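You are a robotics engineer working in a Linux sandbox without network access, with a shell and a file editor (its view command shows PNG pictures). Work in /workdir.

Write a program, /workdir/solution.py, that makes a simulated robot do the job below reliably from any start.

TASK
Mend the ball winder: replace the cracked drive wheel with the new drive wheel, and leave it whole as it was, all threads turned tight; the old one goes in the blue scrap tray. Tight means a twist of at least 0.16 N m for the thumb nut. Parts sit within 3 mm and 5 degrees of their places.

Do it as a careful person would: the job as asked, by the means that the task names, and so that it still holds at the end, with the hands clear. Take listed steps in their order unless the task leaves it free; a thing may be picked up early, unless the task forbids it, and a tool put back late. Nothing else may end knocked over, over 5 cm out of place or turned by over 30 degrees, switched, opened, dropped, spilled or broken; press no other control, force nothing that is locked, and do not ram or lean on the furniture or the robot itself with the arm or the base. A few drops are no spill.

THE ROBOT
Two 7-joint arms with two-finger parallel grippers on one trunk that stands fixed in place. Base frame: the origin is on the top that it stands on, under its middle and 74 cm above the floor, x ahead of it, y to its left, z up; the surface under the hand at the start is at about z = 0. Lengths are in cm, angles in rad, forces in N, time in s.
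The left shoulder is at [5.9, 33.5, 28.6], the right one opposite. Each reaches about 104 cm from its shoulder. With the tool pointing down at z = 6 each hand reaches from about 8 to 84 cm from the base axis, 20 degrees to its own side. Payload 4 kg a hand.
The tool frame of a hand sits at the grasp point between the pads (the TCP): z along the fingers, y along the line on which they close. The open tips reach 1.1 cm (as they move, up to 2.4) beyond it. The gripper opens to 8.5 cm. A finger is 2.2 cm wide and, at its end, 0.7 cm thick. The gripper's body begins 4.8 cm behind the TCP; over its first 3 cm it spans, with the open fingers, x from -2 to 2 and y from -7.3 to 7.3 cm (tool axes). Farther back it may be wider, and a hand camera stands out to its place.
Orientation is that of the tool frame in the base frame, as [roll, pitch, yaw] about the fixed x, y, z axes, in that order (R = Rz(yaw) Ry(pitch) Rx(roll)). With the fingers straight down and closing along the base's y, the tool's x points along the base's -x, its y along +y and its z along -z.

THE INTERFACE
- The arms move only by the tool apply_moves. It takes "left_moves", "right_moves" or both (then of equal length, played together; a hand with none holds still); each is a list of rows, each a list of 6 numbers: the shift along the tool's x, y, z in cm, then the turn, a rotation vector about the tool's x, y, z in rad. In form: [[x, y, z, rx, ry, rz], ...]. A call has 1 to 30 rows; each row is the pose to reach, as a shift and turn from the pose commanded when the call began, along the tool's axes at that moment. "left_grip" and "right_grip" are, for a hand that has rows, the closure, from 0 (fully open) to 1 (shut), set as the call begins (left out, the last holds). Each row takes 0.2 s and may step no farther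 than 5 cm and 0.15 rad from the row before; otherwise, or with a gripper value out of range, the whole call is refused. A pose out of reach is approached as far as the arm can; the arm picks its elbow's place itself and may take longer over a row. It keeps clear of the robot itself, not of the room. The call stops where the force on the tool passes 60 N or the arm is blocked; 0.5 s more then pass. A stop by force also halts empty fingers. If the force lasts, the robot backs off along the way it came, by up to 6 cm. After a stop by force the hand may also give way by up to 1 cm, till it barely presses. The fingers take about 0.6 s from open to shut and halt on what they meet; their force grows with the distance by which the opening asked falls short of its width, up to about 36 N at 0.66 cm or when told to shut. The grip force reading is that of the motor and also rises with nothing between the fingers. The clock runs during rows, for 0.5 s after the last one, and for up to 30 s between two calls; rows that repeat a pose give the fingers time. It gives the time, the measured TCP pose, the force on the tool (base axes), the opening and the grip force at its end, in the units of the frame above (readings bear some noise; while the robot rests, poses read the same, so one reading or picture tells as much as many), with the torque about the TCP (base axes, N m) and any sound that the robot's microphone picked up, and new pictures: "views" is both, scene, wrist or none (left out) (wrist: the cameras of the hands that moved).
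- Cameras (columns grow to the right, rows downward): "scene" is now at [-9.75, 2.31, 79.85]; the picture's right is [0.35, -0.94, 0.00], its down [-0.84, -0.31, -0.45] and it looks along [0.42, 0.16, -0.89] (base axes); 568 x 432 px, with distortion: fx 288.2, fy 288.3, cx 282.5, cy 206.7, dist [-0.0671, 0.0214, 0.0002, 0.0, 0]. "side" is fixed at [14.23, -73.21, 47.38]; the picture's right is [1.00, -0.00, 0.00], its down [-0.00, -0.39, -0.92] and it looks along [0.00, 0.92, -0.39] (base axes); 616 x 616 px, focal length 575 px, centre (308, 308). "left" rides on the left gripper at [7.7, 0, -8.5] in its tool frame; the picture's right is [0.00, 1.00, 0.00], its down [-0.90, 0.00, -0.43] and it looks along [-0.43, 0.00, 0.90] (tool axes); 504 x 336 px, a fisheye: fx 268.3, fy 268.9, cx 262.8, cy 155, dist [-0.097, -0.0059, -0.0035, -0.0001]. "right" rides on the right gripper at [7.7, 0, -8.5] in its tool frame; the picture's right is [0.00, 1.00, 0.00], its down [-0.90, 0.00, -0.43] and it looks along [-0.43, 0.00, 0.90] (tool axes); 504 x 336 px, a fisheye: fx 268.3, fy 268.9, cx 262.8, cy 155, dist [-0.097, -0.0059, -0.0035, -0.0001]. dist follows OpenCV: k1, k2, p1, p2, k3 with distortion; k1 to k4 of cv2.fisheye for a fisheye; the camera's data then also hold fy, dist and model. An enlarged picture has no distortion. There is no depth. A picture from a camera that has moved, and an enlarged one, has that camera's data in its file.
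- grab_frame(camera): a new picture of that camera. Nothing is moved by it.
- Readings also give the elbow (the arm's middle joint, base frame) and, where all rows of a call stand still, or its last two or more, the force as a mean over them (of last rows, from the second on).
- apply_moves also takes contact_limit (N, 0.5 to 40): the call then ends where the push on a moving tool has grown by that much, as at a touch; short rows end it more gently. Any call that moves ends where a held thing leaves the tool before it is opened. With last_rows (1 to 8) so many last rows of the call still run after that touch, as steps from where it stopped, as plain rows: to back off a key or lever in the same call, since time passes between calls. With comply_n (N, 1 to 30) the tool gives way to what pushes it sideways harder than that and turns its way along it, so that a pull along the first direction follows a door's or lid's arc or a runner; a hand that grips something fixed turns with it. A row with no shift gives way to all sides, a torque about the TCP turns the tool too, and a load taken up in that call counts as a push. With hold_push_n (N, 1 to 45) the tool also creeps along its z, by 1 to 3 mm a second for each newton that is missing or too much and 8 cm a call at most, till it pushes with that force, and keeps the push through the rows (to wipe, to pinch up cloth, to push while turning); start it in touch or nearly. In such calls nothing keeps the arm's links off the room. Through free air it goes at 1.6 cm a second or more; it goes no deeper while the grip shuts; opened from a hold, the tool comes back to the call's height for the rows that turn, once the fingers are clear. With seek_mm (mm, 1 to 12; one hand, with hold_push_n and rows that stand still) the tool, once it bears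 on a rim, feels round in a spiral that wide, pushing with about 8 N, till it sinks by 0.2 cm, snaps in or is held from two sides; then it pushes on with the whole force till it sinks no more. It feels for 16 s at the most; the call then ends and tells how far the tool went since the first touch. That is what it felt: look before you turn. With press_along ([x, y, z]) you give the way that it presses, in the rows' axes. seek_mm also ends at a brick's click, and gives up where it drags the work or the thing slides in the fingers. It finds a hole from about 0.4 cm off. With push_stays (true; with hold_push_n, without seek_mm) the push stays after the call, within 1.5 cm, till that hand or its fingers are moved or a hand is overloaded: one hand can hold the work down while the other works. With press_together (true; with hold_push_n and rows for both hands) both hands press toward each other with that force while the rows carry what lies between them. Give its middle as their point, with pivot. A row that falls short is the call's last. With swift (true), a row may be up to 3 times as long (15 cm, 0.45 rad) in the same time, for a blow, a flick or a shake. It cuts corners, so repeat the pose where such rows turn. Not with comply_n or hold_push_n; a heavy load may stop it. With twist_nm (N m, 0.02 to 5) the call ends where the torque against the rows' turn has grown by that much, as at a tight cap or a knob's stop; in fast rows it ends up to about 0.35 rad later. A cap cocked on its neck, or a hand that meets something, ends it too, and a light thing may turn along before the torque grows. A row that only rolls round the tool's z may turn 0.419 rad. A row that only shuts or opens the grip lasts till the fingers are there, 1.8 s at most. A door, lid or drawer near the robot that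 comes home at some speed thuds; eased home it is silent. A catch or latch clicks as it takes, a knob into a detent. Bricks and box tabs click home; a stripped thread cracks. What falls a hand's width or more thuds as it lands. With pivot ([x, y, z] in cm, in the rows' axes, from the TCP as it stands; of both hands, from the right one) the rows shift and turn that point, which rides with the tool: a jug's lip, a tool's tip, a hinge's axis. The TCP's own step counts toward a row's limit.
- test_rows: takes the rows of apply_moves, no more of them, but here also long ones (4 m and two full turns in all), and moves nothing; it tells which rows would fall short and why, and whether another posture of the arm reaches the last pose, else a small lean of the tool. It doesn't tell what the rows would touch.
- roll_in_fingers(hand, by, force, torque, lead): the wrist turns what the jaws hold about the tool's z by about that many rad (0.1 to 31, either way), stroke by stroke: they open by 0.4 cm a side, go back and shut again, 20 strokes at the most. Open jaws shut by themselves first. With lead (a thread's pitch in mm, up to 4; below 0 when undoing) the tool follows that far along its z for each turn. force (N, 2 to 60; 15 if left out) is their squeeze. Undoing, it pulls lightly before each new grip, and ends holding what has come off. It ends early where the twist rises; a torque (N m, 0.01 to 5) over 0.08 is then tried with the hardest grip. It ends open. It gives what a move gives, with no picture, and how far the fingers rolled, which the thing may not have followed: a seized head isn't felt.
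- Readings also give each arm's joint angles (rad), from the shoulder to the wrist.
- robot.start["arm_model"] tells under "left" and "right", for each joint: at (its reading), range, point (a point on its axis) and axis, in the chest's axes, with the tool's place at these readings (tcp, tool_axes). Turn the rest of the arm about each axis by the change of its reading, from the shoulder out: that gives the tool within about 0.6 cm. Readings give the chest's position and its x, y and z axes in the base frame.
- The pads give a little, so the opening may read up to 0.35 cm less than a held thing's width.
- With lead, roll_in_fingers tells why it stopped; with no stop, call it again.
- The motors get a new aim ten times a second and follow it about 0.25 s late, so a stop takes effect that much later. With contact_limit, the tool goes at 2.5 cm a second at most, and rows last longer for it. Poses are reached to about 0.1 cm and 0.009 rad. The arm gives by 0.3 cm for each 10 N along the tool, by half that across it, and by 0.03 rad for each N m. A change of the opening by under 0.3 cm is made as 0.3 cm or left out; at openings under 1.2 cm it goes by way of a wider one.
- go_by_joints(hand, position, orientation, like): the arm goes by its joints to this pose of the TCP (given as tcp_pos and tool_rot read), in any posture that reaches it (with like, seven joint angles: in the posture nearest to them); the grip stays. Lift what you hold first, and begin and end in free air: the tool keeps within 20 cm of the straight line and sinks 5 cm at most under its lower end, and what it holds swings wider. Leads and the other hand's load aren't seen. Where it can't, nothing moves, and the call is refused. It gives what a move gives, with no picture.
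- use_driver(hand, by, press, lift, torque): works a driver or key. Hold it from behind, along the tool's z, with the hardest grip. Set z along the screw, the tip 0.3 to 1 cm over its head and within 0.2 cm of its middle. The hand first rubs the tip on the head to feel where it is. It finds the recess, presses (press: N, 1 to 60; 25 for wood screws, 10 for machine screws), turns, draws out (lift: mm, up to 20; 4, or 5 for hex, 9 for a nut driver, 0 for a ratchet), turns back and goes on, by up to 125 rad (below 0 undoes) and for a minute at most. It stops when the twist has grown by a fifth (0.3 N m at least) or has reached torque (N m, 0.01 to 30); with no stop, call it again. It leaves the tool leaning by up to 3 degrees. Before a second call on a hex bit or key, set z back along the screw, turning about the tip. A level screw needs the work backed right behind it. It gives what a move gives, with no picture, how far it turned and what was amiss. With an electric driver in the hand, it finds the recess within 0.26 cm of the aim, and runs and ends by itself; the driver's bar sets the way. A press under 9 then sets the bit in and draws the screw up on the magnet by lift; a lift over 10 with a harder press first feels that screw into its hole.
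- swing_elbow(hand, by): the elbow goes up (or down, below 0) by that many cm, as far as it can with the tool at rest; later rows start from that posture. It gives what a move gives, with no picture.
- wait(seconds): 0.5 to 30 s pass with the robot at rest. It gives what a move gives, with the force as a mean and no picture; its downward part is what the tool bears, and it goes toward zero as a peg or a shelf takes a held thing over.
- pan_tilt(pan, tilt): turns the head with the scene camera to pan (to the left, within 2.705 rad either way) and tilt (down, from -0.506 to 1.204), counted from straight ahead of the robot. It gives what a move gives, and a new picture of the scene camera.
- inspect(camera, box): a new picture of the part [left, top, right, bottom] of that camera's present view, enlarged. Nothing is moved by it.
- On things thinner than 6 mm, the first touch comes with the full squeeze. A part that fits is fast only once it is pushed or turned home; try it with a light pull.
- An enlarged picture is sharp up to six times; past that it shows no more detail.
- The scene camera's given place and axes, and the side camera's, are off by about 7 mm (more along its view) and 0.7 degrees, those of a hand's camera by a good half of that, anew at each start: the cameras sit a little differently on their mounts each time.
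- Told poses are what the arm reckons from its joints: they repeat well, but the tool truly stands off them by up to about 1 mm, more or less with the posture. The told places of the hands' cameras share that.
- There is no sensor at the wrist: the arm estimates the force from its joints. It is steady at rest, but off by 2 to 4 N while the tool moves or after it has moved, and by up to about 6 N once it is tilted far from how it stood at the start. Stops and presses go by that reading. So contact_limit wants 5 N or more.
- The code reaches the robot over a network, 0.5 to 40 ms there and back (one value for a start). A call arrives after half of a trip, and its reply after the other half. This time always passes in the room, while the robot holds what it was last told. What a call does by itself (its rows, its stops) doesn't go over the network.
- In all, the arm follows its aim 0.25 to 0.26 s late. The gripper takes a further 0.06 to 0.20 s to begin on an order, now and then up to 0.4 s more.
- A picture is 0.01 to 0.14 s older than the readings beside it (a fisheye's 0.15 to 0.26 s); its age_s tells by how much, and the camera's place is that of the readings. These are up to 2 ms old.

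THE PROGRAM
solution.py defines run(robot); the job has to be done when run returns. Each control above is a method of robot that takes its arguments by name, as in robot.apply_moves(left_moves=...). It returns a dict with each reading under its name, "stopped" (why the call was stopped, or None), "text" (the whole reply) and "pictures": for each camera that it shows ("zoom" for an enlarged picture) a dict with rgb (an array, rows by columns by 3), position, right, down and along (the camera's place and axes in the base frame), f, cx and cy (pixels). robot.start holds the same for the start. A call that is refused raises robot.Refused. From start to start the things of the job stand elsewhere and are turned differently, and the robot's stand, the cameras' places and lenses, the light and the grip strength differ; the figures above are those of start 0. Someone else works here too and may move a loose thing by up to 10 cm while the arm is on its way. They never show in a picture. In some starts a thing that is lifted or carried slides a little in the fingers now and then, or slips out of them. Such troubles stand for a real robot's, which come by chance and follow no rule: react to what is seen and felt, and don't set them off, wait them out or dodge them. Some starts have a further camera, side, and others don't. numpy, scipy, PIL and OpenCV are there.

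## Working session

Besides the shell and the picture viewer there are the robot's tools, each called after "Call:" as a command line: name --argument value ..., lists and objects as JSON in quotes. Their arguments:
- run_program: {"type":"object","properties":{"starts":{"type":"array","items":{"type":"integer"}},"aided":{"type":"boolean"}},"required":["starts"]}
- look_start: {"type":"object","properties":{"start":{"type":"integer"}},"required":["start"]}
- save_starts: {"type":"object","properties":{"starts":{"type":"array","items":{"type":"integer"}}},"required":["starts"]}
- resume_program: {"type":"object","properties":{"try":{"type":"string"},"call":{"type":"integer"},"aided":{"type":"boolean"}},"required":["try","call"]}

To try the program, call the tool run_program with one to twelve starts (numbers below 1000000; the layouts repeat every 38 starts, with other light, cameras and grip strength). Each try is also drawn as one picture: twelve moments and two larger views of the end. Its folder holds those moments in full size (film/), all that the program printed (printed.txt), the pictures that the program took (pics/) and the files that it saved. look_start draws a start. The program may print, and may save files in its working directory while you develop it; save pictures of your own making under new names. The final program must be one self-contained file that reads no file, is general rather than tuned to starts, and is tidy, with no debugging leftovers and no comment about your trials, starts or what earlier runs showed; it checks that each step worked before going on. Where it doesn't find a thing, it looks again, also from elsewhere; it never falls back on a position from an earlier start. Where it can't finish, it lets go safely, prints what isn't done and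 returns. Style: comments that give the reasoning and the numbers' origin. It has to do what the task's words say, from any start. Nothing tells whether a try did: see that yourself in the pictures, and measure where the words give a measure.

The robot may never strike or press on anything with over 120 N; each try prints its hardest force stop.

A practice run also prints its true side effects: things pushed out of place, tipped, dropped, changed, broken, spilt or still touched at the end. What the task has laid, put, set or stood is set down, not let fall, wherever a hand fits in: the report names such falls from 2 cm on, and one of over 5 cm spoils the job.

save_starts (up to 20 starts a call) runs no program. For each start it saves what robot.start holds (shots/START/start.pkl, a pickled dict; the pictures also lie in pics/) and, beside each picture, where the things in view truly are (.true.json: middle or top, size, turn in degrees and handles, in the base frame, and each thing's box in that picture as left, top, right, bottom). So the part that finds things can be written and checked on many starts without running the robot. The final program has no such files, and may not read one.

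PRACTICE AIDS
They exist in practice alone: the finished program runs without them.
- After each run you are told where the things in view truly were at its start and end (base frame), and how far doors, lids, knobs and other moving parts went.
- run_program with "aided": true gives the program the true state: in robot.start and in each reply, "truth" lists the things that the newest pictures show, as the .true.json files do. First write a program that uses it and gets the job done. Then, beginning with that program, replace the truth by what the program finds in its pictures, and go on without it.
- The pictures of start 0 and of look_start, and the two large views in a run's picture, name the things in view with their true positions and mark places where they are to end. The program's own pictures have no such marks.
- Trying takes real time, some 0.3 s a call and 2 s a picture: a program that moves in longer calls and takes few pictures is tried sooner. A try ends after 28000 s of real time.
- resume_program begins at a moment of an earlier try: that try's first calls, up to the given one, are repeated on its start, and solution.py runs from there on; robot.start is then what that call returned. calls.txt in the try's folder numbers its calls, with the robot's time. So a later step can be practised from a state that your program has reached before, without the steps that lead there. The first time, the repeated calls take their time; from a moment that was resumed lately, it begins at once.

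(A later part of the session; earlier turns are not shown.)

```bash
cd /workdir && cat src/b_things.py src/c_room.py
```

```text
# -------------------------------------------------------------------------------------------------
# The things of the job. Sizes are in cm, measured in close-ups. A part's frame lies at the foot
# of its bore; the winder's lies on the table under the axle, with x away from the spindle.
# -------------------------------------------------------------------------------------------------

class Part(Shape):
    def __init__(self, name, seat, width, hold, period, core, **looks):
        super().__init__(name, **looks)
        self.seat = seat      # the height of its foot on the assembled winder
        self.width = width    # between the pads
        self.hold = hold      # the fingertips' height over its foot: just clear of what lies under it
        self.period = period  # the turn after which it looks the same; 0 if it is round
        self.core = core      # marks inside it, which show their colour from any side
        self.radius = max(np.linalg.norm(outline, axis=1).max() for outline, _, _ in self.prisms)

    def lowest(self, pose):
        return moved(pose, np.vstack(self.corners))[:, 2].min()


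AXLE_TOP = 8.19
PLATE = box(-17.07, 5.46, -5.18, 5.18, 3.0)
SPINDLE = [(circle(1.5, -6.22), 0, 4.03), (circle(3.2, -11.3), 0, 7.0), (circle(2.9, -12.0), 0, 13.8)]  # with its idler
WINDER = Shape(
    "ball winder",
    rims=[rim(PLATE, 1.55, 160), ring(1.52, 4.03, 40, x=-6.22), ring(1.29, 2.8, 40), ring(0.3, AXLE_TOP, 16)],
    prisms=[(PLATE, 0.3, 1.55), (circle(1.29), 0, 2.8), (circle(0.4), 0, AXLE_TOP), *SPINDLE],
    marks=[("red", rim(box(-16.2, -4.5, -4.2, 4.2), 1.5, 60)), ("solid", rim(box(-16, 4.4, -4.2, 4.2, 2), 1.5, 80)),
           ("mat", rim(box(-18.5, 7, -6.7, 6.7, 4), 0, 90))])
UPRIGHTS = Shape(prisms=[*SPINDLE, (box(-18.5, -14, -5.5, 0), 0, 9.5)])  # what a hand at the axle may hit; last: yarn guide

TRAY_FLOOR = 0.4
TRAY = Shape(
    "scrap tray",
    rims=[rim(square(6.63, 1.3), 2.0, 120)], tint="blue",  # its lip is rounded
    prisms=[(square(6.7), 0, TRAY_FLOOR), (box(6.4, 6.7, -6, 6), 0, 2.0), (box(-6.7, -6.4, -6, 6), 0, 2.0),
            (box(-6, 6, 6.4, 6.7), 0, 2.0), (box(-6, 6, -6.7, -6.4), 0, 2.0)],
    marks=[("blue", rim(square(5.6), 1.5, 60)), ("blue", rim(square(3.5), 0.4, 40)), ("mat", rim(square(8.2), 0, 80))])

HUB = Shape(rims=[rim(square(0.9), 2.8, 48), rim(square(0.9), 1.4, 48)], prisms=[(square(0.9), 1.4, 2.8)])


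def wheel(name, marks):
    return Part(name, seat=2.8, width=1.8, hold=1.55, period=np.pi / 2, marks=marks, core=marks[:-1],
                rims=[ring(4.02, 1.4, 90), ring(4.5, 0.2, 60), ring(0.47, 2.8, 24)],
                prisms=[(circle(4.44, corners=40), 0, 1.4), *HUB.prisms])


OLD_WHEEL = wheel("cracked wheel", [("yellow", ring(3.3, 1.4, 40)), ("yellow", ring(2.3, 1.4, 30)),
                                    ("mat or tray", ring(6.0, 0, 50))])
NEW_WHEEL = wheel("new wheel", [("white", ring(3.3, 1.4, 40)), ("white", ring(2.0, 1.4, 30)),
                                ("dark", ring(4.3, 1.2, 50)), ("mat", ring(6.0, 0, 50))])

CRANK_ARM = np.vstack([circle(1.19, 5.8)[np.arange(-5, 6)], [[1.95, 1.6]],
                       box(-1.6, 1.95, -1.6, 1.6, 0.4)[7:21], [[1.95, -1.6]]])
CRANK = Part("crank", seat=4.2, width=3.2, hold=0.2, period=2 * np.pi,
             rims=[rim(CRANK_ARM, 1.4, 90), rim(CRANK_ARM, 0, 60), rim(square(0.97), 1.4, 32), ring(0.88, 4.5, 30, x=5.79)],
             prisms=[(CRANK_ARM, 0, 1.4), (circle(0.98, 5.79), 1.4, 4.2), (circle(0.6, 5.79), 4.2, 4.8)],
             marks=[("dark", rim(box(-1.3, 4.5, -1.2, 1.2), 1.4, 40)), ("solid", rim(box(-1.3, 6.3, -0.9, 0.9), 1.4, 40)),
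                    ("yellow", ring(0.5, 4.6, 12, x=5.79)), ("mat", rim(box(-3, 8.4, -3, 3, 2), 0, 60))],
             core=[("dark", rim(box(-1.2, 5, -0.9, 0.9), 0.7, 36)), ("solid", rim(box(-1.2, 6.2, -0.9, 0.9), 0.7, 36)),
                   ("yellow", line((5.79, 0, 2.2), (5.79, 0, 4.6), 15))])
HANDLE = Shape(prisms=CRANK.prisms[1:])
COLLAR = Part("collar", seat=5.6, width=2.6, hold=0.15, period=0,
              rims=[ring(1.3, 0.9, 48), ring(1.3, 0, 36), ring(0.444, 0.9, 24)], prisms=[(circle(1.3), 0, 0.9)],
              marks=[("grey", ring(1.05, 0.9, 24)), ("solid", ring(0.75, 0.9, 24)), ("mat", ring(2.3, 0, 36))],
              core=[("grey", ring(0.9, 0.5, 36))])
NUT = Part("thumb nut", seat=6.5, width=2.9, hold=0.2, period=0,
           rims=[ring(1.41, 1.4, 48), ring(1.47, 0.5, 36), ring(0.416, 1.4, 24), ring(0.78, 0, 20), ring(0.416, 0, 24)],
           prisms=[(circle(1.4), 0.5, 1.4), (circle(0.78), 0, 0.5)],
           marks=[("yellow", ring(1.25, 1.1, 24)), ("solid", ring(0.8, 1.4, 24)), ("mat", ring(2.6, 0, 36))],
           core=[("yellow", ring(1.0, 0.95, 36))])
PITCH = 0.125       # of the axle's thread
THREAD_START = 7.3  # the height of the nut's foot where the thread takes it; above, it slides

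# The robot's own fixed parts: the foot, bar and pole of the head's mast, and the arms' pedestals
TRUNK = Shape(prisms=[(circle(4.7), 0, 12.0), (box(-10, 6.3, -2.5, 2.5), 0, 12.0), (box(-10, 0.8, -2, 2), 0, 80.0),
                      (circle(5.0, 6, 33), 0, 35.0), (circle(5.0, 6, -33), 0, 35.0)])


# -------------------------------------------------------------------------------------------------
# The room: how high things may stand at each place, and how near a hand comes to them
# -------------------------------------------------------------------------------------------------

class Room:
    """Without depth, free space is known only from rays that end on the mat: nothing stands in
    their way. Places that no such ray has crossed count as high as the leaflet, the tallest thing."""
    CELL = 0.5
    CORNER = np.array([-25.0, -95.0])
    SIZE = (200, 380)
    TALLEST = 27.0

    def __init__(self):
        self.cells = np.moveaxis(np.indices(self.SIZE), 0, -1) * self.CELL + self.CORNER
        self.height = np.full(self.SIZE, self.TALLEST, np.float32)

    def carve(self, picture):
        mat = cv2.medianBlur((picture.colours["mat"] > 0.5).astype(np.uint8), 5)  # drops the printed grid
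        coarse = self.cells[::2, ::2]
        for z in np.arange(0, self.TALLEST, 2.0):
            pixels = picture.project(np.dstack([coarse, np.full(coarse.shape[:2], z)]))
            free = (picture.shows(pixels) & (picture.sample(mat, pixels) > 0)).repeat(2, 0).repeat(2, 1)
            self.height[free] = np.minimum(self.height[free], z)

    def footprint(self, corners):
        cells = np.round((corners[:, :2] - self.CORNER)[:, ::-1] / self.CELL * 8).astype(np.int32)
        return cv2.fillConvexPoly(np.zeros(self.SIZE, np.uint8), cv2.convexHull(cells), 1, shift=3)

    def explain(self, shape, pose):
        """Takes a recognised thing off the carved map, with 3 cm for the head camera's error:
        from now on its own model stands for it."""
        for corners in shape.corners:
            self.height[cv2.dilate(self.footprint(moved(pose, corners)), np.ones((13, 13), np.uint8)) > 0] = 0

    def mat_ends(self, outward):
        """How far the mat reaches to one side, at the distance at which a hand waits."""
        free = (self.height == 0) & (np.abs(self.cells[..., 0] - 25) < 12)
        return np.percentile(outward * self.cells[free][:, 1], 99) if free.any() else 0.0

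    def tops(self, things):
        """How high these things and the robot's trunk stand on each cell."""
        height = np.zeros(self.SIZE, np.float32)
        for shape, pose in [(TRUNK, np.eye(4)), *things]:
            for corners in shape.corners:
                corners = moved(pose, corners)
                height = np.maximum(height, self.footprint(corners) * np.float32(corners[:, 2].max()))
        return height

    def under(self, tops, points):
        cell = np.clip((points[..., :2] - self.CORNER) / self.CELL + 0.5, 0, np.array(self.SIZE) - 1).astype(int)
        return tops[cell[..., 0], cell[..., 1]]

    def rest_on(self, tops, part, turn, places):
        """A part's poses in one turn at each of these places, lying on whatever is there. What bears
        less than a fifth of it, such as the axle, is no support."""
        body = moved(turn, np.vstack([points[::3, :3] for _, points in part.core]))
        ground = np.percentile(self.under(tops, places[:, None] + body[:, :2]), 80, axis=1)
        poses = np.tile(turn, (len(places), 1, 1))
        poses[:, :3, 3] = np.c_[places, ground - part.lowest(turn)]
        return poses

    def settle(self, tops, part, pose):
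        """On level ground a part lies flat on one of its faces. Gives that pose, or None where this
        one is far from it or the ground is uneven."""
        ground = self.under(tops, moved(pose, np.vstack(part.corners)))
        extra = wrap(tilt_of(pose), np.pi / 2)
        if np.ptp(ground) > 0.1 or abs(extra) * part.radius > 0.6:
            return None
        axis = np.cross(pose[:3, 2], (0, 0, 1))
        middle = pose_of(moved(pose, (0, 0, 0.7)))
        pose = middle @ pose_of(turn=extra * axis / (np.linalg.norm(axis) + 1e-9)) @ inverse(middle) @ pose
        return raised(pose, ground[0] - part.lowest(pose))

    def space(self, things, floor=0.0):
        """The free space between the carved map, grown by 1 cm for its error, and these things;
        what is no higher than `floor` is left out."""
        height = np.maximum(cv2.dilate(self.height, np.ones((5, 5), np.uint8)), self.tops(things))
        return Space(np.where(height > floor, height, 0))


class Space:
    """For each half centimetre of height, the level distance to the nearest thing that is higher."""

    def __init__(self, height):
        layers = [cv2.distanceTransform((height <= z).astype(np.uint8), cv2.DIST_L2, 5)
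                  for z in np.arange(0, 40, Room.CELL)]
        self.distance = np.minimum(np.array(layers), 1000) * Room.CELL - Room.CELL / 2

    def clearance(self, poses, balls):
        """For each pose, the least level gap beside these balls (x, y, z, radius), which ride with
        it. What stays 1 cm under a ball is passed over."""
        middle = np.einsum("pij,bj->pbi", poses[:, :3, :3], balls[:, :3]) + poses[:, None, :3, 3]
        cell = np.dstack([middle[..., 2] - balls[:, 3] - 1.0, middle[..., :2] - Room.CORNER + Room.CELL / 2])
        cell = np.clip(cell / Room.CELL, 0, np.array(self.distance.shape) - 1).astype(int)
        return (self.distance[tuple(np.moveaxis(cell, -1, 0))] - balls[:, 3]).min(axis=1)
```

```bash
cd /workdir && cat src/d_hand.py
```

```text
# -------------------------------------------------------------------------------------------------
# The robot: its cameras and its hands
# -------------------------------------------------------------------------------------------------

class Trouble(Exception):
    """A step went wrong in a way that another attempt may mend."""


class Impasse(Exception):
    """The job can't go on."""


class Link:
    """Calls the robot and keeps its latest readings."""

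    def __init__(self, robot):
        self.robot, self.reading = robot, robot.start
        self.deadline = robot.start["time"] + 2400  # several times what the job takes

    def __call__(self, control, **arguments):
        if self.reading["time"] > self.deadline:
            self.deadline += 120  # time to let go
            raise Impasse("it has taken too long")
        try:
            reply = getattr(self.robot, control)(**arguments)
        except self.robot.Refused as refusal:
            raise Trouble(f"{control} was refused: {refusal}") from refusal
        if "left_tcp_pos" in reply:
            self.reading = reply
        return reply


class Camera:
    """The head's camera; a hand is one, too."""

    def __init__(self, link, name):
        self.link, self.name = link, name
        self.lens = link.reading["pictures"][name]

    def eye(self):
        return camera_pose(self.lens)

    def picture(self, data):
        return Picture(data)

    def overview(self):
        self.lens = self.link("grab_frame", camera=self.name)["pictures"][self.name]
        return self.picture(self.lens)

    def close_up(self, middle, radius):
        """An enlarged picture of a ball around `middle`, or None if that lies out of view."""
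        eye, (rows, columns) = self.eye(), self.lens["rgb"].shape[:2]
        pixel = project(self.lens, eye, middle)
        if not (0 < pixel[0] < columns and 0 < pixel[1] < rows):
            return None
        half = np.clip(self.lens["f"] * radius / np.linalg.norm(middle - eye[:3, 3]), 42, rows / 2)
        pixel = np.clip(pixel, half, np.array([columns, rows]) - half)
        corners = [int(value) for value in (*(pixel - half), *(pixel + half))]
        return self.picture(self.link("inspect", camera=self.name, box=corners)["pictures"]["zoom"])


def tool_pose(place, heading, lean=0.0):
    """Fingers down with the camera toward `heading`, then leaning about the line on which they close."""
    return upright(*place, heading) @ pose_of(turn=(np.pi, 0, 0)) @ pose_of(turn=(0, lean, 0))


def fingertip(gap):
    """How far the tips stand beyond the TCP. They swing on 5.7 cm links: 1.1 cm open, 2.4 cm shut."""
    return 1.08 + np.sqrt(5.715 ** 2 - (gap / 2 - 0.49) ** 2) - 4.304


def pads(gap):
    """The edges of the finger pads that the hand's camera sees, in the tool frame: black rubber
    on grey metal, measured in close-ups. They end 0.3 cm short of where the tips touch."""
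    tip, rims = fingertip(gap) - 0.305, []
    root, near, far = tip - 3.4, 1.066, -0.97
    for side in (1, -1):
        face, seam, back = side * (gap / 2 + np.array([-0.032, 0.162, 0.667]))
        rims += [line((near, face, tip), (near, back, tip), 16), line((near, seam, root), (near, back, root), 12),
                 line((near, face, tip), (far, face, tip), 10), line((far, face, tip), (far, face, tip - 2.5), 8),
                 line((near, back, tip), (near, back, root), 12), line((near, seam, tip), (near, seam, root), 8)]
    return Shape(rims=rims)


def fingers(gap):
    """What the gripper hides from its own camera: the pads, their links and the palm."""
    tip, inner = fingertip(gap) - 0.305, gap / 2
    blocks = [(inner - 0.07, inner + 0.8, 1.13, tip + 0.07), (inner + 0.3, inner + 1.5, 1.0, tip - 0.9),
              (inner + 0.3, inner + 4.5, 1.5, tip - 3.2)]
    prisms = [(box(-half, half, *sorted((side * a, side * b))), -8, end) for a, b, half, end in blocks for side in (1, -1)]
    return Shape(prisms=[*prisms, (box(-2, 2, -7.3, 7.3), -8, -4.8)])


FREE_TO_SLIDE = [0.5, 0.03, 0.5, 0.01, 0.2, 0.03]  # a part can slide along the pads and swing between them


class Hand(Camera):
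    WRIST = 30.95         # from the TCP back to the wrist's centre
    REACH = (25.5, 72.0)  # shoulder to wrist: the elbow's range gives 24.4 to 73.5
    TWIST = 2.75          # the last joint ends at 3.05 rad, where the camera faces the shoulder

    def __init__(self, link, name):
        super().__init__(link, name)
        self.outward = 1 if name == "left" else -1
        self.shoulder = np.array([6.0, 33.0 * self.outward, 28.6])
        self.mount = inverse(self.pose) @ camera_pose(self.lens)
        self.load = None  # the part in the fingers
        self.hold = None  # its pose in the tool frame
        self.width = 0.0  # its width between the pads
        self.first_seen = None  # that pose as a picture showed it at the grasp
        self.waiting = False

    def read(self, name):
        return self.link.reading[f"{self.name}_{name}"]

    @property
    def pose(self):
        return pose_of(self.read("tcp_pos"), Rotation.from_euler("xyz", self.read("tool_rot")).as_rotvec())

    @property
    def held(self):
        return self.pose @ self.hold

    @property
    def gap(self):
        return self.read("finger_gap")

    @property
    def holds(self):
        return self.gap > self.width - 0.6

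    def carry(self, load, hold=None, width=0.0):
        """Notes what the fingers hold. The hold of what they let go stays known."""
        self.load, self.width, self.hold = load, width, self.hold if hold is None else hold

    # Seeing

    def eye(self):
        return self.pose @ self.mount

    def picture(self, data):
        load = [(self.load, self.pose @ self.hold)] if self.load else []
        return Picture(data, self.eye(), [(fingers(self.gap), self.pose), *load])

    def calibrate(self):
        """The camera's told place is off by several millimetres, far more than the parts' play on
        the axle. Its own pads, seen at two openings, show where it really sits."""
        views = []
        for gap in (5.5, 1.8):
            self.set_gap(gap)
            picture = self.close_up(moved(self.pose, (0.5, 0, 0.3)), gap / 2 + 1.9)
            picture.blinds = []
            views.append((picture, [(pads(self.gap), inverse(self.mount))]))
        eye = self.eye()
        shifts = np.mgrid[-1.5:1.51:0.1, -1.5:1.51:0.1, -3:3.01:0.3].reshape(3, -1).T  # four times the likely error
        score = sum(picture.edge_score(group[0][0], self.pose, shifts @ eye[:3, :3].T) for picture, group in views)
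        seen, share = fit(views, eye @ pose_of(shifts[score.argmax()]), [0.3] * 3 + [0.006] * 3, 0.15)
        if share > 0.7:
            self.mount = self.mount @ inverse(seen) @ eye
        return share > 0.7

    def view_of_load(self):
        picture = self.close_up(moved(self.held, (0, 0, 1)), min(self.load.radius, 4.5) + 1.5)
        picture.blinds.pop()
        return picture

    def fit_load(self, picture, hold, spread, reach):
        """The hold that a picture shows. `spread` is along and about the level axes of the hand."""
        frame = upright(*(self.pose @ hold)[:3, 3], yaw_of(self.pose))
        local = inverse(frame) @ self.pose @ hold
        seen, share = fit([(picture, [(self.load, local)])], frame, spread, reach)
        return inverse(self.pose) @ seen @ local, share

    def note_hold(self):
        """Just after a grasp the part still stands upright at a known height, so a picture tells
        exactly where it sits. A free fit of it is kept for comparison."""
        picture = self.view_of_load()
        before = self.hold
        self.hold, share = self.fit_load(picture, self.hold, [0.1, 0.02, 0.005, 0.002, 0.002, 0.01], 0.2)
        self.first_seen, s2 = self.fit_load(picture, self.hold, FREE_TO_SLIDE, 0.2)
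        say('NOTE', self.load.name, D(before, self.hold), round(share, 2), D(self.hold, self.first_seen), round(s2, 2))

    def check_hold(self):
        """Has the part slid in the fingers? One view shows depth poorly, but with the same error
        each time, so the change since the grasp is what counts."""
        picture = self.view_of_load()
        seen, share = max((self.fit_load(picture, self.first_seen, FREE_TO_SLIDE, reach) for reach in (0.2, 0.8)),
                          key=lambda result: result[1])
        change = inverse(self.first_seen) @ seen
        say('HOLD', self.load.name, D(self.first_seen, seen), round(share, 2), 'exp', P(self.held), true_of(self.load))
        if share < CLEAR_FIT:
            raise Trouble(f"the {self.load.name} sits askew in the fingers")
        if np.linalg.norm(change[:3, 3]) > 0.15 or tilt_of(change) > 0.03:
            self.hold, self.first_seen = self.hold @ change, seen
            return False
        return True

    # What the arm can do

    def wrist(self, poses):
        return poses[..., :3, 3] - self.WRIST * poses[..., :3, 2]

    def bearing(self, poses):
        wrist = self.wrist(poses) - self.shoulder
        return np.arctan2(wrist[..., 1], wrist[..., 0]), np.linalg.norm(wrist, axis=-1)

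    def twist(self, pose):
        """The camera's heading, counted from the way that the arm points."""
        return wrap(yaw_of(pose) - self.bearing(pose)[0])

    def winding(self):
        """The present twist, with any whole turn that the last joint has made on top."""
        joint = -self.outward * self.read("joint angles")[6]
        return joint + wrap(self.twist(self.pose) - joint)

    def slack(self, poses):
        reach = self.bearing(poses)[1]
        return np.minimum(reach - self.REACH[0], self.REACH[1] - reach)

    def strain(self, poses, space, balls, least_gap=0.5):
        """How ill each of these poses suits the arm, with the way up from it: 0 if it suits well,
        infinite if it is out of reach, beyond the wrist's stop or too near something."""
        slack = np.minimum(self.slack(poses), self.slack(raised(poses, 8)))
        twist, clearance = np.abs(self.twist(poses)), space.clearance(poses, balls)
        cost = (np.maximum(12 - slack, 0) / 8) ** 2 + 2 * np.maximum(twist - 2, 0)
        cost += np.maximum(2 - clearance, 0) + 6 * np.maximum(0.5 - clearance, 0)
        neighbour = np.linalg.norm((self.wrist(poses) - self.shoulder * [1, -1, 1])[:, :2], axis=1)
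        cost += np.maximum(18 - neighbour, 0)  # at about 14 cm from the other shoulder the arms meet
        return np.where((slack > 0) & (twist < self.TWIST) & (clearance > least_gap), cost, np.inf)

    def balls(self, gap, load=None, hold=None):
        """The hand as balls (x, y, z, radius) in the tool frame, with a part in it."""
        balls = [(7.7, 0, -9.3, 2.4), (4.5, 0, -10, 2.4), (-5.2, 0, -8, 2.6), (0, 0, -7, 2.3), (0, 0, -12, 4.5),
                 (0, 0, -20, 7), (0, 0, -30, 7)]  # the camera and its bracket, a box opposite, the body
        for side in (1, -1):
            balls += [(0, side * (gap / 2 + 0.4), fingertip(gap) - 1.2, 1.2), (0, side * (gap / 2 + 1.8), -2.5, 1.6),
                      (0, side * 5.3, -6.5, 2.3), (0, side * 2.7, -6.8, 2.3)]
        for outline, foot, _ in load.prisms if load else ():
            middle = (outline.max(axis=0) + outline.min(axis=0)) / 2
            radius = np.linalg.norm(outline - middle, axis=1).max()
            balls.append((*moved(hold, (*middle, foot + radius)), radius))
        return np.array(balls)

    def path(self, start, goal, twist, step=4.0, bulge=0.0):
        """Poses from `start`, where the wrist is wound by `twist`, to `goal`, within the limits of
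        a row. The wrist turns the way that keeps it off its stop; `bulge` bows the line sideways."""
        turn = self.twist(goal) - twist + wrap(self.bearing(goal)[0] - self.bearing(start)[0])
        leans = [turn_of(inverse(tool_pose((0, 0, 0), yaw_of(pose))) @ pose) for pose in (start, goal)]
        run = goal[:3, 3] - start[:3, 3]
        aside = bulge * np.array([-run[1], run[0], 0]) / max(np.linalg.norm(run[:2]), 1e-6)
        count = int(max(np.hypot(np.linalg.norm(run), 4 * bulge) / step,
                        np.hypot(turn, np.linalg.norm(leans[1] - leans[0])) / 0.135)) + 1
        return np.array([tool_pose(start[:3, 3] + share * run + 4 * share * (1 - share) * aside, yaw_of(start) + share * turn)
                         @ pose_of(turn=leans[0] + share * (leans[1] - leans[0]))
                         for share in np.arange(1, count + 1) / count])

    def route(self, start, goal, twist, space, balls, step):
        """The lowest free way up, across and down, or None. Low, so that a part that slips out has
        not far to fall; bowed where the straight line meets something or leaves the arm's reach."""
        options = [(height + 0.4 * abs(bulge), height, bulge) for bulge in (0, 4, -4, 8, -8, 14, -14)
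                   for height in np.arange(min(start[2, 3], goal[2, 3]), 42, 2.0)]
        for margin in (2.0, 0.5):
            for _, height, bulge in sorted(options):
                up, over = (raised(pose, max(height - pose[2, 3], 0)) for pose in (start, goal))
                across = self.path(up, over, twist, step, bulge)
                if self.slack(across).min() > min(self.slack(up), 0) - 0.3 and space.clearance(across, balls).min() > margin:
                    legs = [self.path(start, up, self.twist(start), step), [up]] if height > start[2, 3] + 0.1 else []
                    legs += [across]
                    if height > goal[2, 3] + 0.1:
                        legs += [[over], self.path(over, goal, self.twist(goal), step)]  # repeated, or corners are cut
                    return np.vstack(legs)
        return None

    def rows(self, start, poses):
        rows, last = [], np.zeros(3)
        for step in inverse(start) @ poses:
            turn = turn_of(step)
            beyond = turn * (1 - 2 * np.pi / max(np.linalg.norm(turn), 1e-9))  # the same turn, the long way round
            last = min(turn, beyond, key=lambda option: np.linalg.norm(option - last))
            rows.append([float(value) for value in (*step[:3, 3], *last)])
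        return {f"{self.name}_moves": rows}

    def can_follow(self, *legs):
        """Asks the robot; a call takes 30 rows, so long legs are thinned out."""
        count = 30 if len(legs) == 1 else 14
        poses = np.vstack([np.array(leg)[np.unique(np.linspace(len(leg) - 1, 0, count).astype(int))] for leg in legs])
        return "short" not in self.link("test_rows", **self.rows(self.pose, poses))["text"]

    # Moving

    def move(self, rows, gap=None, **options):
        """One call of apply_moves. Tells whether it ran to its end."""
        if gap is not None:
            options[f"{self.name}_grip"] = float(np.clip(1 - gap / 8.5, 0, 1))
        self.waiting = False
        reply = self.link("apply_moves", **rows, **options)
        if not self.holds:
            raise Trouble(f"the {self.load.name} has slipped out of the fingers")
        return not reply["stopped"]

    def follow(self, poses, gap=None):
        start = self.pose
        for piece in np.array_split(poses, (len(poses) + 21) // 22):
            if not self.move(self.rows(start, piece), gap) or np.linalg.norm(self.pose[:3, 3] - piece[-1][:3, 3]) > 1:
                raise Trouble(f"the {self.name} hand was stopped on its way")
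            start = piece[-1]

    def go(self, goal, step=2.0):
        """A short straight move, corrected till the tool stands within 0.3 mm."""
        for _ in range(3):
            self.follow(self.path(self.pose, goal, self.winding(), step))
            if np.linalg.norm(self.pose[:3, 3] - goal[:3, 3]) < 0.03:
                break

    def rise(self, height, step=1.0, **options):
        """Straight up, or down below 0. Tells whether it went all the way."""
        count = int(min(abs(height) / step + 1, 30))
        poses = np.array([raised(self.pose, height * (i + 1) / count) for i in range(count)])
        return self.move(self.rows(self.pose, poses), **options)

    def roll(self, by, sink=0.0, step=0.41, **options):
        """Turns about the tool's z, clockwise from above, while it advances by `sink`."""
        count = int(abs(by) / step) + 1
        rows = [[0, 0, float(sink * (i + 1) / count), 0, 0, float(by * (i + 1) / count)] for i in range(count)]
        return self.move({f"{self.name}_moves": rows}, **options)

    def set_gap(self, gap):
        self.roll(0, gap=gap)

    def rest(self):
        """Lets the arm come to rest: a picture is up to 0.26 s old, and forces are steady only then."""
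        self.link("wait", seconds=0.5)
```

```bash
cd /workdir && cat src/e_scene.py
```

```text
# -------------------------------------------------------------------------------------------------
# The bench: where everything is, as last seen
# -------------------------------------------------------------------------------------------------

def turns_of(pose, period):
    """All the poses in which a part looks as it does in this one; 24 of them if it is round."""
    return np.array([pose @ upright(yaw=turn) for turn in np.arange(0, 2 * np.pi - 0.01, period or np.pi / 12)])


def resting_turns(part):
    """The ways in which a part comes to rest: upright; a small one on its side; the nut on its head."""
    turns = list(turns_of(np.eye(4), np.pi / 16 if part is CRANK else 2 * np.pi))
    if part in (NUT, COLLAR, CRANK):
        for side in (1, -1) if part is CRANK else (1,):
            step = np.pi / 16 if part is CRANK else np.pi / 6
            turns += [turn @ pose_of(turn=(side * np.pi / 2, 0, 0)) for turn in turns_of(np.eye(4), step)]
    return turns + [pose_of(turn=(np.pi, 0, 0))] * (part is NUT)


DEBUG = False
class Bench:
    def __init__(self):
        self.room = Room()
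        self.places = {}  # the poses of the winder, the tray and each part that lies loose
        self.stack = {}   # the pose on the winder of each part that sits on the axle

    def place_of(self, shape):
        return self.places[WINDER] @ self.stack[shape] if shape in self.stack else self.places[shape]

    def remove(self, part):
        self.places.pop(part, None)
        self.stack.pop(part, None)

    def things(self, but=()):
        shapes = [*self.places, *(self.stack if WINDER in self.places else ())]
        return [(shape, self.place_of(shape)) for shape in shapes if shape not in but]

    def space(self, but=(), floor=0.0):
        """The free space without some things. What stands up from the winder stays, as does the
        crank's handle unless the crank is the first of them."""
        things = self.things(but)
        if WINDER in self.places:
            things.append((UPRIGHTS, self.places[WINDER]))
            if CRANK in self.stack and CRANK not in but[:1]:
                things.append((HANDLE, self.place_of(CRANK)))
        return self.room.space(things, floor)

    def over_axle(self, pose):
        return apart(pose, self.places[WINDER]) < 1.2

    def space_at(self, part, pose):
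        """The space in which a part is taken or let go at a pose: what it rests on is no obstacle."""
        return self.space([part, *([WINDER, *self.stack] if self.over_axle(pose) else [])], part.lowest(pose) + 0.3)

    def group(self, shape):
        return [(shape, np.eye(4)), *(self.stack.items() if shape is WINDER else ())]

    def candidates(self, picture, shape, near, radius, count):
        marks = list(shape.marks)
        if shape is WINDER and OLD_WHEEL in self.stack:  # tells the winder's ends apart
            marks.append(("yellow", ring(3.3, OLD_WHEEL.seat + 1.4, 40)))
        if shape is WINDER and radius < 20:
            yaws = yaw_of(near) + np.arange(-0.5, 0.51, 0.1)
        else:
            yaws = yaw_of(near) + np.arange(0, {WINDER: 2 * np.pi, CRANK: 2 * np.pi, TRAY: np.pi / 2}.get(shape, 0.1), 0.13)
        return picture.spot(marks, near, radius, yaws, count)

    def match(self, picture, shape, near, radius, height_spread=0.03):
        """The best fit of an upright shape within `radius` of `near`, and its share."""
        others = self.things(but=[shape, *(self.stack if shape is WINDER else ())])
        starts = [near] + [pose for score, pose in self.candidates(picture, shape, near, radius, 2) if score > 0.35]
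        fits = [fit([(picture, self.group(shape))], start, [1, 1, height_spread, 0, 0, 0.15], 1.6 if shape.tint else 0.8, others)
                for start in starts]
        pose, share = max(fits, key=lambda result: result[1] + picture.colour_score(shape.marks, result[0]))
        ray = pose[:3, 3] - picture.pose[:3, 3]  # an error in size shows as one in depth, so go back along the view
        return upright(*pose[:3, 3] + ray * (near[2, 3] - pose[2, 3]) / ray[2], yaw_of(pose)), share

    def hub_turned(self, picture, pose):
        """A wheel's pose with its square hub turned as the picture shows it. The hub has the
        wheel's own colour, so its edges are faint and several turns are tried."""
        fits = [fit([(picture, [(HUB, np.eye(4))])], pose @ upright(yaw=turn), [0.02, 0.02, 0, 0, 0, 0.1], 0.12,
                    [(WINDER, self.places[WINDER])]) for turn in np.arange(-4, 5) * np.pi / 18]
        return max(fits, key=lambda result: result[1])[0]

    def look(self, camera, shape, near=None, radius=3.0):
        """Takes a close-up of the place where a thing should be, and notes where it really is.
        Gives the picture, or None if the thing isn't in it."""
        near = self.places[shape] if near is None else near
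        by_hand = isinstance(camera, Hand)
        middle, size = {WINDER: ((-2, 0, 3), 9) if by_hand else ((-6, 0, 2), 12),
                        TRAY: ((0, 0, 1), 8), CRANK: ((2.5, 0, 1.5), 4.5)}.get(shape) or ((0, 0, 1), shape.radius)
        picture = camera.close_up(moved(near, middle), size + radius)
        if picture is None:
            return None
        # A hand's camera is calibrated; the head's may be a centimetre or two off along its view.
        height_spread = 0.03 if by_hand else 1.5
        pose, share = self.match(picture, shape, near, radius, height_spread)
        if share < 0.55:  # it may have caught on the wrong edges; from there the right ones are nearer
            pose, share = max((pose, share), self.match(picture, shape, pose, 2.0, height_spread), key=lambda result: result[1])
        if share < CLEAR_FIT:
            return None
        if by_hand and shape in (OLD_WHEEL, NEW_WHEEL):
            pose = self.hub_turned(picture, pose)
        self.places[shape] = pose
        return picture

    def seated(self, picture, part):
        """The pose in which a close-up of the winder shows a part on the axle, or None."""
        winder = self.places[WINDER]
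        local = self.stack.get(part, upright(z=part.seat))
        if part is CRANK:  # it turns freely
            starts = [local @ upright(yaw=turn) for turn in np.arange(24) * np.pi / 12]
        elif part is NUT:  # it may be anywhere along its thread
            starts = [upright(z=NUT.seat), upright(z=THREAD_START)]
        else:
            starts = [local]
        spread = [0.05, 0.05, 0.3 if part is NUT else 0.03, 0, 0, 0.2 if part is CRANK else 0]
        others = self.things(but=[part])
        best, best_share = None, CLEAR_FIT
        for start in starts:
            pose, share = fit([(picture, [(part, np.eye(4))])], winder @ start, spread, 0.8 if part is CRANK else 0.3, others)
            if share > best_share and apart(pose, winder) < 0.3:
                best, best_share = upright(z=pose[2, 3] if part is NUT else part.seat, yaw=yaw_of(pose) - yaw_of(winder)), share
                if part is CRANK:
                    break
        say('seated', part.name, P(best), round(best_share, 2), true_of(part))
        return best

    def note_turns(self, picture):
        """Notes how the wheel and the crank, which turn together on the axle, stand in a close-up
        of the winder, and how high the nut is."""
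        for part in (CRANK, NUT):
            seen = self.seated(picture, part) if part in self.stack else None
            if seen is not None:
                self.stack[part] = seen
        for part in (OLD_WHEEL, NEW_WHEEL):
            if part in self.stack and CRANK in self.stack:
                self.stack[part] = upright(z=part.seat, yaw=yaw_of(self.stack[CRANK]))
            elif part in self.stack:
                turned = yaw_of(inverse(self.place_of(part)) @ self.hub_turned(picture, self.place_of(part)))
                if abs(wrap(turned, part.period)) > 0.12:  # the faint hub shows its turn only to about 0.06 rad
                    self.stack[part] = self.stack[part] @ upright(yaw=turned)

    def fallen(self, pictures, part, near, radius):
        """The likely poses of a part that may lie in any way within `radius` of `near`, from pictures
        taken from two sides: best first, each as (merit, share of its edges, pose)."""
        if not pictures:
            return []
        others = self.things(but=[part])
        tops, step = self.room.tops(others), 0.1 + part.radius / 15
        places = np.mgrid[-radius:radius:step, -radius:radius:step].reshape(2, -1).T
        places = places[np.linalg.norm(places, axis=1) < radius] + near[:2, 3]
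        poses = np.vstack([self.room.rest_on(tops, part, turn, places) for turn in resting_turns(part)])
        found = []
        for start in sweep(pictures, part, poses, 16):
            flat = self.room.settle(tops, part, start)
            spread = [0.3, 0.3, 0.3, 0.1, 0.1, 0.1] if flat is None else [0.3, 0.3, 0.05, 0, 0, 0.1]
            start = start if flat is None else flat
            level = pose_of(start[:3, 3])
            seen, share = fit([(picture, [(part, inverse(level) @ start)]) for picture in pictures], level, spread, 0.2, others)
            pose = seen @ inverse(level) @ start
            body = moved(pose, np.vstack([points[:, :3] for _, points in part.core]))
            merit = share + np.mean([picture.likeness(part, pose[None]) for picture in pictures])
            merit -= np.mean(self.room.under(tops, body) > body[:, 2]) + max(-0.15 - part.lowest(pose), 0)  # inside a thing
            merit -= 0.25 * (flat is None and 0.8 < tilt_of(pose) < 2.3)  # seldom on edge on uneven ground
            if DEBUG: say('   cand', round(merit, 2), P(start), P(pose), round(share, 2))
            found.append((merit, share, pose))
        found.sort(key=lambda result: -result[0])
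        say('fallen', part.name, *[(round(float(m), 2), P(p), round(s, 2)) for m, s, p in found[:2]], true_of(part))
        return found

    def parking(self, part, hands):
        """Poses on free places of the mat, near the axle, that each of these hands reaches upright."""
        cells = self.room.cells
        spare = self.space().distance[0] - (6 if part.period else 5)  # room for the part and open fingers
        cost = np.linalg.norm(cells - self.places[WINDER][:2, 3], axis=2) - 2 * np.minimum(spare, 3)
        cost[spare < 0] = np.inf
        for hand in hands:
            out = np.linalg.norm(cells - hand.shoulder[:2], axis=2)
            cost[(out < 28) | (out > 66)] = np.inf
        poses = []
        while len(poses) < 6 and np.isfinite(cost.min()):
            cell = cells[np.unravel_index(cost.argmin(), cost.shape)]
            poses.append(turns_of(upright(*cell), 0))
            cost[np.linalg.norm(cells - cell, axis=2) < 5] = np.inf
        return np.reshape(poses, (-1, 4, 4))
```

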